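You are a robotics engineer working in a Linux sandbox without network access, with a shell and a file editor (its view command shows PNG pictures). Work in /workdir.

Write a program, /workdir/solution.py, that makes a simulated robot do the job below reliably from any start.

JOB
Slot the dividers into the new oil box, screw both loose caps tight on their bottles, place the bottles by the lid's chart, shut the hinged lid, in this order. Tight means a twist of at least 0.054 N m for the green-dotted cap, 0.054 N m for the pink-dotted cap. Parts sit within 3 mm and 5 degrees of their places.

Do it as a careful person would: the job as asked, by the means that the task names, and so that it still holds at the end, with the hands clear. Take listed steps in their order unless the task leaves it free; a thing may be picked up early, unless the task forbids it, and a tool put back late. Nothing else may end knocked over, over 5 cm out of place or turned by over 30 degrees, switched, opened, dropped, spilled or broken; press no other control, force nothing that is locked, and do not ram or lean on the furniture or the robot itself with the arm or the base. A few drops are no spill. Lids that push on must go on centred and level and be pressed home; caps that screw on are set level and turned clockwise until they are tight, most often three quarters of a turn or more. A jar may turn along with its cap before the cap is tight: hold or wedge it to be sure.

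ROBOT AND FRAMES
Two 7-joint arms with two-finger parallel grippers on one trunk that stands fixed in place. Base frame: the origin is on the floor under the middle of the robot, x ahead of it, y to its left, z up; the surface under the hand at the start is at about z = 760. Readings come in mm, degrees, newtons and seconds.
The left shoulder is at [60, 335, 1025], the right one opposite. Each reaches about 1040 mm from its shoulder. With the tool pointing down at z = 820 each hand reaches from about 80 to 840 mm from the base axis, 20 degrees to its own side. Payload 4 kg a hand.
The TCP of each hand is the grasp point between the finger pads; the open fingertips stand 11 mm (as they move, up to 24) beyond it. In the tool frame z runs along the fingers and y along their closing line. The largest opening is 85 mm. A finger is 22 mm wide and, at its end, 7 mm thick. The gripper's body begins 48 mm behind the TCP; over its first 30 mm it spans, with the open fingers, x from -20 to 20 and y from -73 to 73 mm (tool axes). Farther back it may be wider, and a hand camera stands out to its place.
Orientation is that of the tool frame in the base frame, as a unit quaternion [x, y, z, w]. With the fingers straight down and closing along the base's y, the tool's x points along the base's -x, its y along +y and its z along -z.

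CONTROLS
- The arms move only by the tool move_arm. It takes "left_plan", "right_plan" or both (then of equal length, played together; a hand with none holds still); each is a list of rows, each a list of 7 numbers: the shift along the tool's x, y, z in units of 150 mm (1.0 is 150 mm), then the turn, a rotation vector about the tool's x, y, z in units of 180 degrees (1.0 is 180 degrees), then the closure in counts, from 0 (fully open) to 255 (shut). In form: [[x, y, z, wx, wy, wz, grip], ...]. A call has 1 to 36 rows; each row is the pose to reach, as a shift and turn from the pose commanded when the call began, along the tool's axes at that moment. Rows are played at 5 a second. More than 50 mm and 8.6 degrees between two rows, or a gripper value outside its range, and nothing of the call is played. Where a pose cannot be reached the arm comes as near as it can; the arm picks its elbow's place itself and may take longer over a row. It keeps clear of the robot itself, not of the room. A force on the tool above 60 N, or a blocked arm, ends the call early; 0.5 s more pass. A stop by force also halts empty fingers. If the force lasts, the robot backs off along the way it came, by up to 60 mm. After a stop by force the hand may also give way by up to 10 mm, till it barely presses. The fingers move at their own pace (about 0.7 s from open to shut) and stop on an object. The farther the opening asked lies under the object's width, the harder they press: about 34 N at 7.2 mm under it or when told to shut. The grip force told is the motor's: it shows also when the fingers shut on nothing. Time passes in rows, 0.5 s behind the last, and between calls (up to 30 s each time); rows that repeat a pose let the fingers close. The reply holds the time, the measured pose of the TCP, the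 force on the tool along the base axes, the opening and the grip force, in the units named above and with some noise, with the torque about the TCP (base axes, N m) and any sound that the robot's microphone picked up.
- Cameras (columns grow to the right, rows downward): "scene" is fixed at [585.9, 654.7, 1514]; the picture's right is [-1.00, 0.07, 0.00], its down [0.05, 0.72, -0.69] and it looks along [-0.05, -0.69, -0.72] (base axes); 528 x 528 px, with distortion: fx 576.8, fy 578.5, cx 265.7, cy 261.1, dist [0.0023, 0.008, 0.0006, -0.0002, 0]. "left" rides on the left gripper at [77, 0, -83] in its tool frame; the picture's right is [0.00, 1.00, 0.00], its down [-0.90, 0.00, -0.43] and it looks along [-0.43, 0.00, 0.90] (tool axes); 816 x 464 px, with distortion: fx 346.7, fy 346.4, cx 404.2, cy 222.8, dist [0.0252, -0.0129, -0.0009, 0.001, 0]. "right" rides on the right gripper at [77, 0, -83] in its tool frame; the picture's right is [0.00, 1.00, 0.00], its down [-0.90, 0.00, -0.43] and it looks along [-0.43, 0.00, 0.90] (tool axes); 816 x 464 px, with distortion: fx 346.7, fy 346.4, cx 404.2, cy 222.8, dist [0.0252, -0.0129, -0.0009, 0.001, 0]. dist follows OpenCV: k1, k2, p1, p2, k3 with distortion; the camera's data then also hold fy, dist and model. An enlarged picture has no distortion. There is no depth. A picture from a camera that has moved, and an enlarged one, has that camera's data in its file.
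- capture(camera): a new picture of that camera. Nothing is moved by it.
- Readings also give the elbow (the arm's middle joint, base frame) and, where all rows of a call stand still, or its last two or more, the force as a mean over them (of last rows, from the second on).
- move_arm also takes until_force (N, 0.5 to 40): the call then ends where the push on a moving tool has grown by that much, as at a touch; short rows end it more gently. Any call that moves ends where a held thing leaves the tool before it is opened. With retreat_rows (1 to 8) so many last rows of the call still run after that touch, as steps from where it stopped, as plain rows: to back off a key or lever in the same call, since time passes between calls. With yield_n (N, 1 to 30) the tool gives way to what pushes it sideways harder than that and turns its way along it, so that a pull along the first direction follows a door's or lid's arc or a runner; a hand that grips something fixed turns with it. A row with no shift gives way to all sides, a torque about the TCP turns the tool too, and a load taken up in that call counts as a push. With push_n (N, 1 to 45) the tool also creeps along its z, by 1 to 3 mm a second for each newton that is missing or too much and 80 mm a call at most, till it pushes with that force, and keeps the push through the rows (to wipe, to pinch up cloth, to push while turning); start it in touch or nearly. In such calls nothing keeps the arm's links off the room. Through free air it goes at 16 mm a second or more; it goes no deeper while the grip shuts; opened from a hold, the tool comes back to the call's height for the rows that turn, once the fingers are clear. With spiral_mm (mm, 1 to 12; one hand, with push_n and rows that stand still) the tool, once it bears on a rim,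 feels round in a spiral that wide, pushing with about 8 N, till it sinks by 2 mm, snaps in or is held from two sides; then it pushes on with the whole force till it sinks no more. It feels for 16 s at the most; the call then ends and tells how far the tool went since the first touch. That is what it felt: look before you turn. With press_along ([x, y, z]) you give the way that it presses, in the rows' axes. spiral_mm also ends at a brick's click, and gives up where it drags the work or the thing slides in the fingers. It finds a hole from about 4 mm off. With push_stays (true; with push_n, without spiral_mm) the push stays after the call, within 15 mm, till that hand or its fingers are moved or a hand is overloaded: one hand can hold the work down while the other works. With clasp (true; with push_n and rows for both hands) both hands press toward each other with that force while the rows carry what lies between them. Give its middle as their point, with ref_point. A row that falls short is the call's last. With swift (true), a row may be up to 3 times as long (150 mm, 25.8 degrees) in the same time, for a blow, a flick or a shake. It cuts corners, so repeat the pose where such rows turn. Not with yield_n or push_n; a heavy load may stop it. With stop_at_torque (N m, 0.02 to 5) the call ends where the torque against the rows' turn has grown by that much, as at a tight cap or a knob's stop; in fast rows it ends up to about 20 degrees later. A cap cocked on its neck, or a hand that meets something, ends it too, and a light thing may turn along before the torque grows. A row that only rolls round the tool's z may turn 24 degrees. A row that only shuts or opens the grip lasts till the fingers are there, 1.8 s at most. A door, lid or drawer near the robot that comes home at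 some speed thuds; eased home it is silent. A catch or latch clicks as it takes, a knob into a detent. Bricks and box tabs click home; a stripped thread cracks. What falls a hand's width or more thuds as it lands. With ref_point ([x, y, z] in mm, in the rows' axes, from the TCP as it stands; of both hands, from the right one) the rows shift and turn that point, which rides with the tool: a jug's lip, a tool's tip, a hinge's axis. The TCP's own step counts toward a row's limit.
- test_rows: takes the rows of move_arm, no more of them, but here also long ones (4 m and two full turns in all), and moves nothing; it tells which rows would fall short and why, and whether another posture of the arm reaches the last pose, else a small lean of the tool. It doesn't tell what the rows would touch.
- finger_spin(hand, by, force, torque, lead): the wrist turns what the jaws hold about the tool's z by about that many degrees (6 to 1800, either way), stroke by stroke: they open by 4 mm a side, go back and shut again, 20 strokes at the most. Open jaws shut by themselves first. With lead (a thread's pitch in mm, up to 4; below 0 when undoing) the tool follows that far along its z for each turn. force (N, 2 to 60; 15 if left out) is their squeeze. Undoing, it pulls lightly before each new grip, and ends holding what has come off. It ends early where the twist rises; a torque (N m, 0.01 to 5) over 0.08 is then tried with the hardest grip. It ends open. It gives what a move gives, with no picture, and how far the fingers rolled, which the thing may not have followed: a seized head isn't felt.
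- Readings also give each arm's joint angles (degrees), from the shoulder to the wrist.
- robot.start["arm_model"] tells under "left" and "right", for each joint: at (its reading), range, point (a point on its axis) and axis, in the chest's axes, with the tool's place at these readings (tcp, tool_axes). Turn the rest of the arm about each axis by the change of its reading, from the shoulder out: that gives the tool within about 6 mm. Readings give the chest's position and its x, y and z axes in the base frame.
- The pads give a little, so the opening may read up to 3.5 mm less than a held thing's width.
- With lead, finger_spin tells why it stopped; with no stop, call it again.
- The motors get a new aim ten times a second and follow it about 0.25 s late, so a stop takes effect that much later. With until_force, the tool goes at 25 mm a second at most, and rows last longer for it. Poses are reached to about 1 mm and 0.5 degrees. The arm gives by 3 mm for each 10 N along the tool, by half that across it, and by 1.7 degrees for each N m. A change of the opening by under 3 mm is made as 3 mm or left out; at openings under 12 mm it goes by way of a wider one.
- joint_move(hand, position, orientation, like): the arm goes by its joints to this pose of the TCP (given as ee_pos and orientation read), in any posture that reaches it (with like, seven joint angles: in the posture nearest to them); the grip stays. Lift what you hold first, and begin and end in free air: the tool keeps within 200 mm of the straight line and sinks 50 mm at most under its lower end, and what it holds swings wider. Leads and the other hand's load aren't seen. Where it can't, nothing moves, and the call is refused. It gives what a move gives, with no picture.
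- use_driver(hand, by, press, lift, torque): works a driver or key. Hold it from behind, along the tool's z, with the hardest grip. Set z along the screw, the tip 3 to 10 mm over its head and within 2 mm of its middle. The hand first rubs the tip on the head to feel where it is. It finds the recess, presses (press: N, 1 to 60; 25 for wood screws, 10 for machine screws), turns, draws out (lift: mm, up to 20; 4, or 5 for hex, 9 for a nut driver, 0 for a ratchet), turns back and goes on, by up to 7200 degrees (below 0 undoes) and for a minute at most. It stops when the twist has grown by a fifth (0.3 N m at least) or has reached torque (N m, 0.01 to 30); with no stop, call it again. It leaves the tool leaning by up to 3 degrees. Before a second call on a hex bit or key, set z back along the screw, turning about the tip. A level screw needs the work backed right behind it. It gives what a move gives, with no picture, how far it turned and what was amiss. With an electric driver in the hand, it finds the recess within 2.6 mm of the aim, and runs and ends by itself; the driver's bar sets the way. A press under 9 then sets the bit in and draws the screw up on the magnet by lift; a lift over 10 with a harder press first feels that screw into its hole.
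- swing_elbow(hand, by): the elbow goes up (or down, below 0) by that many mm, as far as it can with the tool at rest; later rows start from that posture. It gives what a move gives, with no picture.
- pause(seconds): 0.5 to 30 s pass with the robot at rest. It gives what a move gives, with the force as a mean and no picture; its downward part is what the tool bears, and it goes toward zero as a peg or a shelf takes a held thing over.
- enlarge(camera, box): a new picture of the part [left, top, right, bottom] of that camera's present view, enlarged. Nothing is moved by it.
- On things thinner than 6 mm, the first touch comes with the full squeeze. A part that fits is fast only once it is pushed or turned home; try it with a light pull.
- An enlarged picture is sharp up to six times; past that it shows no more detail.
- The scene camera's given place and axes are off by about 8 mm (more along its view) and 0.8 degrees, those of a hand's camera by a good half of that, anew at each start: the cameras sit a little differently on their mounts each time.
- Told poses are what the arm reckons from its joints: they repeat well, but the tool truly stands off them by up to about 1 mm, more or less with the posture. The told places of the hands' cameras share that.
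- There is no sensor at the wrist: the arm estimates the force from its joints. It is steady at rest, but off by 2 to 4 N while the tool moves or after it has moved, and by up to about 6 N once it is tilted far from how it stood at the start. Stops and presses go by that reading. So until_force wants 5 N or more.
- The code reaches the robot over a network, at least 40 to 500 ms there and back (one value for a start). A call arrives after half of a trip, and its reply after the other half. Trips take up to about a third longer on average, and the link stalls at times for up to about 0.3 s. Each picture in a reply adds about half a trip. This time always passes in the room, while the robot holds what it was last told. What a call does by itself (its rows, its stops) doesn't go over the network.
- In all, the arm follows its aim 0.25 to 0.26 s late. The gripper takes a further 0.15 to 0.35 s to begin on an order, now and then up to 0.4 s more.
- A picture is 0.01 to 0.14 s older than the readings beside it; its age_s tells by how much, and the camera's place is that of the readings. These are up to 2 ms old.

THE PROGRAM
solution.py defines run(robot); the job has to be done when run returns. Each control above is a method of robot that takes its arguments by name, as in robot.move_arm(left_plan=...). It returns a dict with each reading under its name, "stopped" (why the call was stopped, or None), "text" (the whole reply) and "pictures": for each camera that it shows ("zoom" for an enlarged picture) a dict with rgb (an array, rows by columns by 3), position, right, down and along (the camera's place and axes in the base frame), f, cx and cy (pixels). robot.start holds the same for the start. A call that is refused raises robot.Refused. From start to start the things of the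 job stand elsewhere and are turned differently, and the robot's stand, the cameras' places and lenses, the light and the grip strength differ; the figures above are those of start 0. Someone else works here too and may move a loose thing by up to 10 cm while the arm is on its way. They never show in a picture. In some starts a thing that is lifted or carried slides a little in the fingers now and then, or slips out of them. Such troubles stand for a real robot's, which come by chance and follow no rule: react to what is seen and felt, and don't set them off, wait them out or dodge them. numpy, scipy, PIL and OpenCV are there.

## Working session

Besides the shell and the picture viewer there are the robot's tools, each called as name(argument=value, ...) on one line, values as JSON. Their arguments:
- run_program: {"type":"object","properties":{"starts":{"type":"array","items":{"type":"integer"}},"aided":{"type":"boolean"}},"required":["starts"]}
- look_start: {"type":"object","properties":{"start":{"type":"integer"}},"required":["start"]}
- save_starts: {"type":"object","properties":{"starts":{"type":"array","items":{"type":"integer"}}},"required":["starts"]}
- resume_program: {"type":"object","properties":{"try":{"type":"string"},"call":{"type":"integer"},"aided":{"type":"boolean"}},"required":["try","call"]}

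Start 0 reads:
time_s: 0.0
left_ee_pos: [413.9, 200.3, 1160.1]
left_orientation: [0.0, 1.0, 0.0, 0.0]
left_force: [0.0, 0.0, 0.0]
left_wrist_torque: [0.0, 0.0, 0.0]
left_gripper_width: 85.1
left_finger_force: 0.1
left_joint angles: [4.3, 9.7, -19.6, 75.4, 3.3, 95.4, 156.6]
left_elbow: [129.0, 330.0, 1439.8]
right_ee_pos: [430.1, -163.4, 1095.8]
right_orientation: [0.001, 1.0, 0.001, 0.001]
right_force: [0.0, 0.0, 0.0]
right_wrist_torque: [0.0, 0.0, 0.0]
right_gripper_width: 85.1
right_finger_force: 0.0
right_joint angles: [-7.8, 17.5, -44.4, 81.6, 12.2, 85.7, 143.8]
right_elbow: [179.9, -354.0, 1427.1]
chest position: [-0.1, 0.0, 1024.8]
chest axes: [[1.0, -0.0002, 0.0], [0.0002, 1.0, 0.0], [0.0, 0.0, 1.0]]
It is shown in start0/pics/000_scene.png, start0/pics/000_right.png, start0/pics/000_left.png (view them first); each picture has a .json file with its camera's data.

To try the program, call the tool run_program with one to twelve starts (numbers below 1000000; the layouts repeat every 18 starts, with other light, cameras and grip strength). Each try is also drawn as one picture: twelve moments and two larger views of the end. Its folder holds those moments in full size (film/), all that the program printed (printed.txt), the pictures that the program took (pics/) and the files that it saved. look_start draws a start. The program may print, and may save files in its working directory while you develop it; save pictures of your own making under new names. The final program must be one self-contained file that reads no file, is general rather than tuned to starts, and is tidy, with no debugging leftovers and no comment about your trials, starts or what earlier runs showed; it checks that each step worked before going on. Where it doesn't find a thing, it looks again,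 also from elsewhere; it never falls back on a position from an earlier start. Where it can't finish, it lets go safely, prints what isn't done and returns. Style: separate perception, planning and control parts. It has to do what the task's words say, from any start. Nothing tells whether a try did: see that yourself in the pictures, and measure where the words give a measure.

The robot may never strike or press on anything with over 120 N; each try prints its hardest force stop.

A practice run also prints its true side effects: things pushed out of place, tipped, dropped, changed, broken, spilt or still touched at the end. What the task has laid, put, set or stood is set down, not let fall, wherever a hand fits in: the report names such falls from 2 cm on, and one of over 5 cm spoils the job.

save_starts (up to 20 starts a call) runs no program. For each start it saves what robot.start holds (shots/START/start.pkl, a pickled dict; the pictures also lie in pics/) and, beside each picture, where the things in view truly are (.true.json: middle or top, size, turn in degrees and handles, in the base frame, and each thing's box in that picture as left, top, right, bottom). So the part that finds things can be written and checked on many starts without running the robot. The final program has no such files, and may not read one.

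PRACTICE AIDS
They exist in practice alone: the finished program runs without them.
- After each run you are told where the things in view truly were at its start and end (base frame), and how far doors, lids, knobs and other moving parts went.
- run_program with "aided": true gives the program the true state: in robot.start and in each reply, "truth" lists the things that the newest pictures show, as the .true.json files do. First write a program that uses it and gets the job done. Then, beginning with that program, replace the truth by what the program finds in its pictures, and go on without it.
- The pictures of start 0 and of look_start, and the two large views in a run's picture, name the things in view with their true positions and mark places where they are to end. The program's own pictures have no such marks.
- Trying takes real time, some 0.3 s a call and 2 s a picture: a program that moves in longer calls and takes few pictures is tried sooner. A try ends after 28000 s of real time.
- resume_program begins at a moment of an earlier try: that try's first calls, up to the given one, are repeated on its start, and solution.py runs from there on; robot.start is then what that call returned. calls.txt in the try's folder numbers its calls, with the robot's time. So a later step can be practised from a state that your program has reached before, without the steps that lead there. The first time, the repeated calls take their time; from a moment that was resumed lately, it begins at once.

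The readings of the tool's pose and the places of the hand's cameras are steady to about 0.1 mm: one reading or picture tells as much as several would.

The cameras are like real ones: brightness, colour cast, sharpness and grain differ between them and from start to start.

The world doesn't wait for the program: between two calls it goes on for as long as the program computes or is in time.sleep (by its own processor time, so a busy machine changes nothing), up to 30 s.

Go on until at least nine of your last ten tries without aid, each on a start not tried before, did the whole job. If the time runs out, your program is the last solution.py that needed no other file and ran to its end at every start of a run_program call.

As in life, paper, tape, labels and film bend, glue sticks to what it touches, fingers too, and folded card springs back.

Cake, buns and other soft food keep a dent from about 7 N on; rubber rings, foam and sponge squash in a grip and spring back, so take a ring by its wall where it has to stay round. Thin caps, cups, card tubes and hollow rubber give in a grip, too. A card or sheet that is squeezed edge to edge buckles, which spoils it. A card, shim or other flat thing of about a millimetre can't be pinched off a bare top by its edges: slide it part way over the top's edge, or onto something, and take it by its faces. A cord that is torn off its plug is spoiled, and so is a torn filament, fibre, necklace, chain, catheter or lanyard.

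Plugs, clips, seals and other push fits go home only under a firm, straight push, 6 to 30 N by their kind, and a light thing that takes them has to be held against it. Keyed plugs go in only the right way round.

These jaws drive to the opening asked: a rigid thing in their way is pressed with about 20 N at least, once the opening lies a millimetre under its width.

```bash
cd /workdir; ls -la . start0 start0/pics; cat start0/pics/*.json; nproc; free -g; python3 -V; pip list 2>/dev/null
```

```text
.:
total 16
drwxr-xr-x  4 agent agent 4096 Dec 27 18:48 .
drwxr-xr-x 22 root  root  4096 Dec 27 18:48 ..
drwxr-xr-x  2 agent agent 4096 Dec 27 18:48 pics
drwxr-xr-x  3 agent agent 4096 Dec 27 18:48 start0

start0:
total 12
drwxr-xr-x 3 agent agent 4096 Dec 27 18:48 .
drwxr-xr-x 4 agent agent 4096 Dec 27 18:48 ..
drwxr-xr-x 2 agent agent 4096 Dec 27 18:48 pics

start0/pics:
total 1424
drwxr-xr-x 2 agent agent   4096 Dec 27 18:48 .
drwxr-xr-x 3 agent agent   4096 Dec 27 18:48 ..
-rw-r--r-- 1 agent agent    272 Jan  1  1970 000_left.json
-rw-r--r-- 1 agent agent 477345 Jan  1  1970 000_left.png
-rw-r--r-- 1 agent agent    272 Jan  1  1970 000_right.json
-rw-r--r-- 1 agent agent 537201 Jan  1  1970 000_right.png
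-rw-r--r-- 1 agent agent    272 Jan  1  1970 000_scene.json
-rw-r--r-- 1 agent agent 415388 Jan  1  1970 000_scene.png
{"position": [336.4, 201.8, 1244.3], "right": [-0.0004, 1.0, 0.0017], "down": [0.9032, -0.0005, 0.4291], "along": [0.4291, 0.0018, -0.9032], "f": 346.7, "cx": 404.2, "cy": 222.8, "fy": 346.4, "dist": [0.0252, -0.0129, -0.0009, 0.001, 0], "model": "radial", "age_s": 0.021}{"position": [352.7, -163.6, 1179.0], "right": [0.0005, 1.0, 0.0019], "down": [0.9027, -0.0012, 0.4304], "along": [0.4304, 0.0015, -0.9026], "f": 346.7, "cx": 404.2, "cy": 222.8, "fy": 346.4, "dist": [0.0252, -0.0129, -0.0009, 0.001, 0], "model": "radial", "age_s": 0.025}{"position": [585.9, 654.7, 1514.0], "right": [-0.9978, 0.0665, 0.0], "down": [0.0479, 0.7183, -0.6941], "along": [-0.0461, -0.6925, -0.7199], "f": 576.8, "cx": 265.7, "cy": 261.1, "fy": 578.5, "dist": [0.0023, 0.008, 0.0006, -0.0002, 0], "model": "radial", "age_s": 0.02}2
               total        used        free      shared  buff/cache   available
Mem:               3           0           3           0           0           3
Swap:              0           0           0
Python 3.13.15
```

View /workdir/start0/pics/000_scene.png

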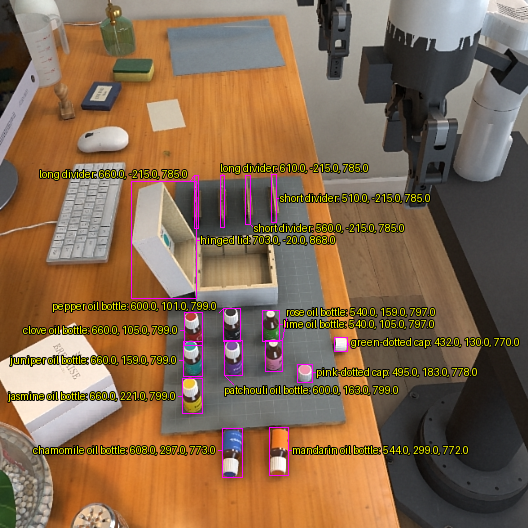

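View /workdir/start0/pics/000_right.png

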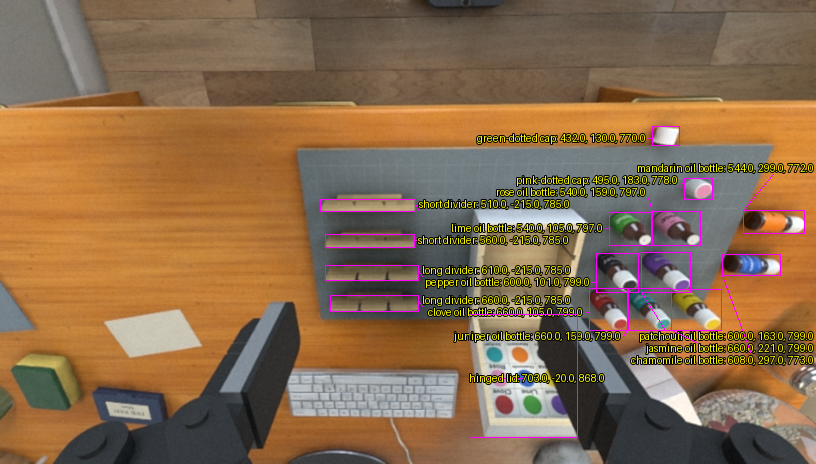

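View /workdir/start0/pics/000_left.png

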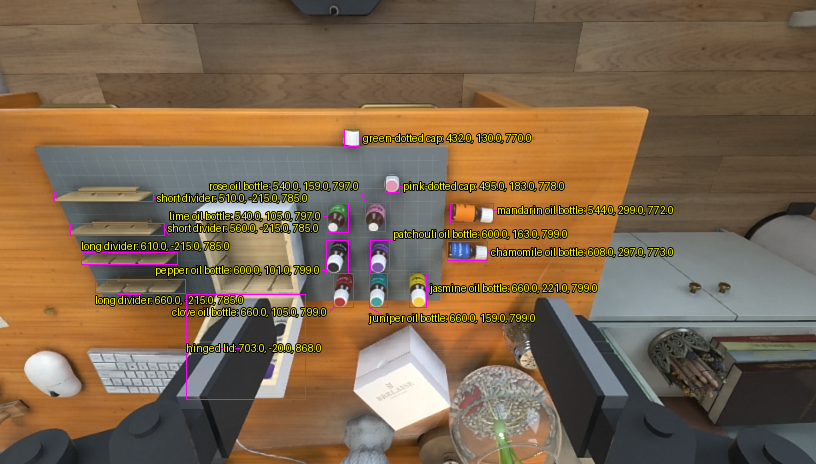

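save_starts(starts=[0,1,2,3,4,5,6,7,8,9,10,11,12,13,14,15,16,17])

```text
shots/0: start.pkl, pics/000_scene.true.json, pics/000_right.true.json, pics/000_left.true.json
shots/1: start.pkl, pics/000_scene.true.json, pics/000_right.true.json, pics/000_left.true.json
shots/2: start.pkl, pics/000_scene.true.json, pics/000_right.true.json, pics/000_left.true.json
shots/3: start.pkl, pics/000_scene.true.json, pics/000_right.true.json, pics/000_left.true.json
shots/4: start.pkl, pics/000_scene.true.json, pics/000_right.true.json, pics/000_left.true.json
shots/5: start.pkl, pics/000_scene.true.json, pics/000_right.true.json, pics/000_left.true.json
shots/6: start.pkl, pics/000_scene.true.json, pics/000_right.true.json, pics/000_left.true.json
shots/7: start.pkl, pics/000_scene.true.json, pics/000_right.true.json, pics/000_left.true.json
shots/8: start.pkl, pics/000_scene.true.json, pics/000_right.true.json, pics/000_left.true.json
shots/9: start.pkl, pics/000_scene.true.json, pics/000_right.true.json, pics/000_left.true.json
shots/10: start.pkl, pics/000_scene.true.json, pics/000_right.true.json, pics/000_left.true.json
shots/11: start.pkl, pics/000_scene.true.json, pics/000_right.true.json, pics/000_left.true.json
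shots/12: start.pkl, pics/000_scene.true.json, pics/000_right.true.json, pics/000_left.true.json
shots/13: start.pkl, pics/000_scene.true.json, pics/000_right.true.json, pics/000_left.true.json
shots/14: start.pkl, pics/000_scene.true.json, pics/000_right.true.json, pics/000_left.true.json
shots/15: start.pkl, pics/000_scene.true.json, pics/000_right.true.json, pics/000_left.true.json
shots/16: start.pkl, pics/000_scene.true.json, pics/000_right.true.json, pics/000_left.true.json
shots/17: start.pkl, pics/000_scene.true.json, pics/000_right.true.json, pics/000_left.true.json
```

```bash
cd /workdir; ls shots/0 shots/0/pics; cat shots/0/pics/000_scene.true.json; echo; python3 -c "
import pickle
s=pickle.load(open('shots/0/start.pkl','rb'))
for k,v in s.items():
    if k=='pictures':
        for c,p in v.items(): print(c,{a:(b if a!='rgb' else b.shape) for a,b in p.items()})
    else: print(k,repr(v))
"; python3 -c "
import numpy,scipy,cv2,PIL;print(numpy.__version__,scipy.__version__,cv2.__version__,PIL.__version__)
import importlib
for m in ['matplotlib','sklearn','torch','skimage','numba']:
    try: importlib.import_module(m);print(m,'ok')
    except Exception as e: print(m,'no')
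"; which gcc cc
```

```text
shots/0:
pics
start.pkl

shots/0/pics:
000_left.json
000_left.png
000_left.true.json
000_right.json
000_right.png
000_right.true.json
000_scene.json
000_scene.png
000_scene.true.json
{"time_s": 0.0, "things": [{"name": "long divider", "centre": [660.0, -215.0, 785.0], "size": [122.0, 3.0, 32.0], "yaw": -90.0, "tilt": 0, "foot_top_z": [769.0, 801.0], "box": [194, 175, 198, 228]}, {"name": "short divider", "centre": [560.0, -215.0, 785.0], "size": [113.0, 3.0, 32.0], "yaw": -90.0, "tilt": 180, "foot_top_z": [769.0, 801.0], "box": [245, 175, 250, 224]}, {"name": "long divider", "centre": [610.0, -215.0, 785.0], "size": [122.0, 3.0, 32.0], "yaw": -90.0, "tilt": 0, "foot_top_z": [769.0, 801.0], "box": [220, 175, 224, 227]}, {"name": "short divider", "centre": [510.0, -215.0, 785.0], "size": [113.0, 3.0, 32.0], "yaw": -90.0, "tilt": 180, "foot_top_z": [769.0, 801.0], "box": [271, 174, 276, 222]}, {"name": "patchouli oil bottle", "centre": [600.0, 163.0, 799.0], "size": [25.0, 25.0, 60.0], "yaw": -115.0, "tilt": 0, "foot_top_z": [769.0, 829.0], "box": [224, 340, 242, 375]}, {"name": "lime oil bottle", "centre": [540.0, 105.0, 797.0], "size": [25.0, 25.0, 56.0], "yaw": -78.0, "tilt": 0, "foot_top_z": [769.0, 825.0], "box": [262, 310, 279, 341]}, {"name": "clove oil bottle", "centre": [660.0, 105.0, 799.0], "size": [25.0, 25.0, 60.0], "yaw": -91.0, "tilt": 0, "foot_top_z": [769.0, 829.0], "box": [184, 312, 202, 345]}, {"name": "jasmine oil bottle", "centre": [660.0, 221.0, 799.0], "size": [25.0, 25.0, 60.0], "yaw": -104.0, "tilt": 0, "foot_top_z": [769.0, 829.0], "box": [182, 378, 202, 413]}, {"name": "chamomile oil bottle", "centre": [608.0, 297.0, 773.0], "size": [25.0, 25.0, 60.0], "yaw": -6.0, "tilt": 90, "foot_top_z": [755.0, 790.0], "box": [222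, 428, 242, 477]}, {"name": "rose oil bottle", "centre": [540.0, 159.0, 797.0], "size": [25.0, 25.0, 56.0], "yaw": -80.0, "tilt": 0, "foot_top_z": [769.0, 825.0], "box": [265, 340, 282, 371]}, {"name": "pepper oil bottle", "centre": [600.0, 101.0, 799.0], "size": [25.0, 25.0, 60.0], "yaw": -93.0, "tilt": 0, "foot_top_z": [769.0, 829.0], "box": [223, 308, 240, 341]}, {"name": "mandarin oil bottle", "centre": [544.0, 299.0, 772.0], "size": [25.0, 25.0, 60.0], "yaw": 173.0, "tilt": 90, "foot_top_z": [755.0, 790.0], "box": [269, 427, 288, 475]}, {"name": "juniper oil bottle", "centre": [660.0, 159.0, 799.0], "size": [25.0, 25.0, 60.0], "yaw": -69.0, "tilt": 0, "foot_top_z": [769.0, 829.0], "box": [183, 341, 202, 376]}, {"name": "green-dotted cap", "centre": [432.0, 130.0, 770.0], "size": [21.0, 20.0, 17.0], "yaw": -97.0, "tilt": 92, "foot_top_z": [755.0, 784.0], "box": [334, 337, 347, 351]}, {"name": "pink-dotted cap", "centre": [495.0, 183.0, 778.0], "size": [21.0, 20.0, 17.0], "yaw": -113.0, "tilt": 0, "foot_top_z": [769.0, 786.0], "box": [297, 364, 312, 382]}, {"name": "hinged lid", "centre": [703.0, -20.0, 868.0], "handles": [[709.0, -20.0, 936.0]], "moves": "turns", "axis": [0.0, 1.0, 0.0], "pivot": [656.0, -20.0, 813.0], "now": 108.0, "shut_open": [0.0, 108.0], "box": [131, 181, 196, 298]}]}
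stopped None
text 'time_s: 0.0\nleft_ee_pos: [413.9, 200.3, 1160.1]\nleft_orientation: [0.0, 1.0, 0.0, 0.0]\nleft_force: [0.0, 0.0, 0.0]\nleft_wrist_torque: [0.0, 0.0, 0.0]\nleft_gripper_width: 85.1\nleft_finger_force: 0.1\nleft_joint angles: [4.3, 9.7, -19.6, 75.4, 3.3, 95.4, 156.6]\nleft_elbow: [129.0, 330.0, 1439.8]\nright_ee_pos: [430.1, -163.4, 1095.8]\nright_orientation: [0.001, 1.0, 0.001, 0.001]\nright_force: [0.0, 0.0, 0.0]\nright_wrist_torque: [0.0, 0.0, 0.0]\nright_gripper_width: 85.1\nright_finger_force: 0.0\nright_joint angles: [-7.8, 17.5, -44.4, 81.6, 12.2, 85.7, 143.8]\nright_elbow: [179.9, -354.0, 1427.1]\nchest position: [-0.1, 0.0, 1024.8]\nchest axes: [[1.0, -0.0002, 0.0], [0.0002, 1.0, 0.0], [0.0, 0.0, 1.0]]'
time_s 0.0
left_ee_pos [413.9, 200.3, 1160.1]
left_orientation [0.0, 1.0, 0.0, 0.0]
left_force [0.0, 0.0, 0.0]
left_wrist_torque [0.0, 0.0, 0.0]
left_gripper_width 85.1
left_finger_force 0.1
left_joint angles [4.3, 9.7, -19.6, 75.4, 3.3, 95.4, 156.6]
left_elbow [129.0, 330.0, 1439.8]
right_ee_pos [430.1, -163.4, 1095.8]
right_orientation [0.001, 1.0, 0.001, 0.001]
right_force [0.0, 0.0, 0.0]
right_wrist_torque [0.0, 0.0, 0.0]
right_gripper_width 85.1
right_finger_force 0.0
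right_joint angles [-7.8, 17.5, -44.4, 81.6, 12.2, 85.7, 143.8]
right_elbow [179.9, -354.0, 1427.1]
chest position [-0.1, 0.0, 1024.8]
chest axes [[1.0, -0.0002, 0.0], [0.0002, 1.0, 0.0], [0.0, 0.0, 1.0]]
scene {'position': array([ 585.9,  654.7, 1514. ]), 'right': array([-0.9978,  0.0665,  0.    ]), 'down': array([ 0.0479,  0.7183, -0.6941]), 'along': array([-0.0461, -0.6925, -0.7199]), 'f': 576.8, 'cx': 265.7, 'cy': 261.1, 'fy': 578.5, 'dist': array([ 0.0023,  0.008 ,  0.0006, -0.0002,  0.    ]), 'model': 'radial', 'age_s': 0.02, 'rgb': (528, 528, 3)}
right {'position': array([ 352.7, -163.6, 1179. ]), 'right': array([5.0e-04, 1.0e+00, 1.9e-03]), 'down': array([ 0.9027, -0.0012,  0.4304]), 'along': array([ 0.4304,  0.0015, -0.9026]), 'f': 346.7, 'cx': 404.2, 'cy': 222.8, 'fy': 346.4, 'dist': array([ 0.0252, -0.0129, -0.0009,  0.001 ,  0.    ]), 'model': 'radial', 'age_s': 0.025, 'rgb': (464, 816, 3)}
left {'position': array([ 336.4,  201.8, 1244.3]), 'right': array([-4.0e-04,  1.0e+00,  1.7e-03]), 'down': array([ 9.032e-01, -5.000e-04,  4.291e-01]), 'along': array([ 0.4291,  0.0018, -0.9032]), 'f': 346.7, 'cx': 404.2, 'cy': 222.8, 'fy': 346.4, 'dist': array([ 0.0252, -0.0129, -0.0009,  0.001 ,  0.    ]), 'model': 'radial', 'age_s': 0.021, 'rgb': (464, 816, 3)}
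arm_model {'left': {'at': [4.33, 9.74, -19.64, 75.43, 3.31, 95.43, 156.59], 'range': [[-175.0, 175.0], [-126.0, 126.0], [-175.0, 175.0], [2.0, 145.0], [-175.0, 175.0], [-117.0, 117.0], [-175.0, 175.0]], 'point': [[60.0, 330.0, -128.4], [60.4, 335.4, 0.0], [96.4, 339.0, 207.3], [129.3, 330.5, 415.1], [317.2, 242.3, 435.0], [413.9, 200.2, 444.9], [413.7, 200.2, 277.5]], 'axis': [[0.0, 0.0, -1.0], [0.0754, 0.9972, 0.0], [0.1687, -0.0128, 0.9856], [0.4014, 0.9141, -0.0569], [0.9137, -0.3954, 0.0938], [0.3971, 0.9178, 0.0006], [-0.0005, 0.0008, -1.0]], 'slides': [False, False, False, False, False, False, False], 'tcp': [413.7, 200.3, 135.4], 'tool_axes': [[-1.0, -0.0002, 0.0005], [-0.0002, 1.0, 0.0008], [-0.0005, 0.0008, -1.0]]}, 'right': {'at': [-7.83, 17.52, -44.4, 81.63, 12.18, 85.69, 143.83], 'range': [[-175.0, 175.0], [-126.0, 126.0], [-175.0, 175.0], [2.0, 145.0], [-175.0, 175.0], [-117.0, 117.0], [-175.0, 175.0]], 'point': [[60.0, -330.0, -128.4], [59.3, -335.3, 0.0], [121.2, -350.3, 200.6], [180.3, -353.8, 402.6], [344.6, -226.2, 388.5], [429.8, -163.8, 380.7], [429.9, -163.5, 213.2]], 'axis': [[0.0, 0.0, 1.0], [0.1363, 0.9907, 0.0], [-0.2983, 0.041, -0.9536], [-0.5636, 0.7987, 0.2107], [-0.8055, -0.5879, 0.074], [-0.5895, 0.8077, 0.0002], [-0.0009, -0.0009, 1.0]], 'slides': [False, False, False, False, False, False, False], 'tcp': [430.0, -163.3, 71.2], 'tool_axes': [[-1.0, 0.0009, -0.0009], [0.0008, 1.0, 0.0009], [0.0009, 0.0009, -1.0]]}}
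2.3.5 1.16.1 4.12.0 12.3.0
matplotlib no
sklearn no
torch no
skimage no
numba nowhich: no gcc in (/usr/local/sbin:/usr/local/bin:/usr/sbin:/usr/bin:/sbin:/bin)
which: no cc in (/usr/local/sbin:/usr/local/bin:/usr/sbin:/usr/bin:/sbin:/bin)
```

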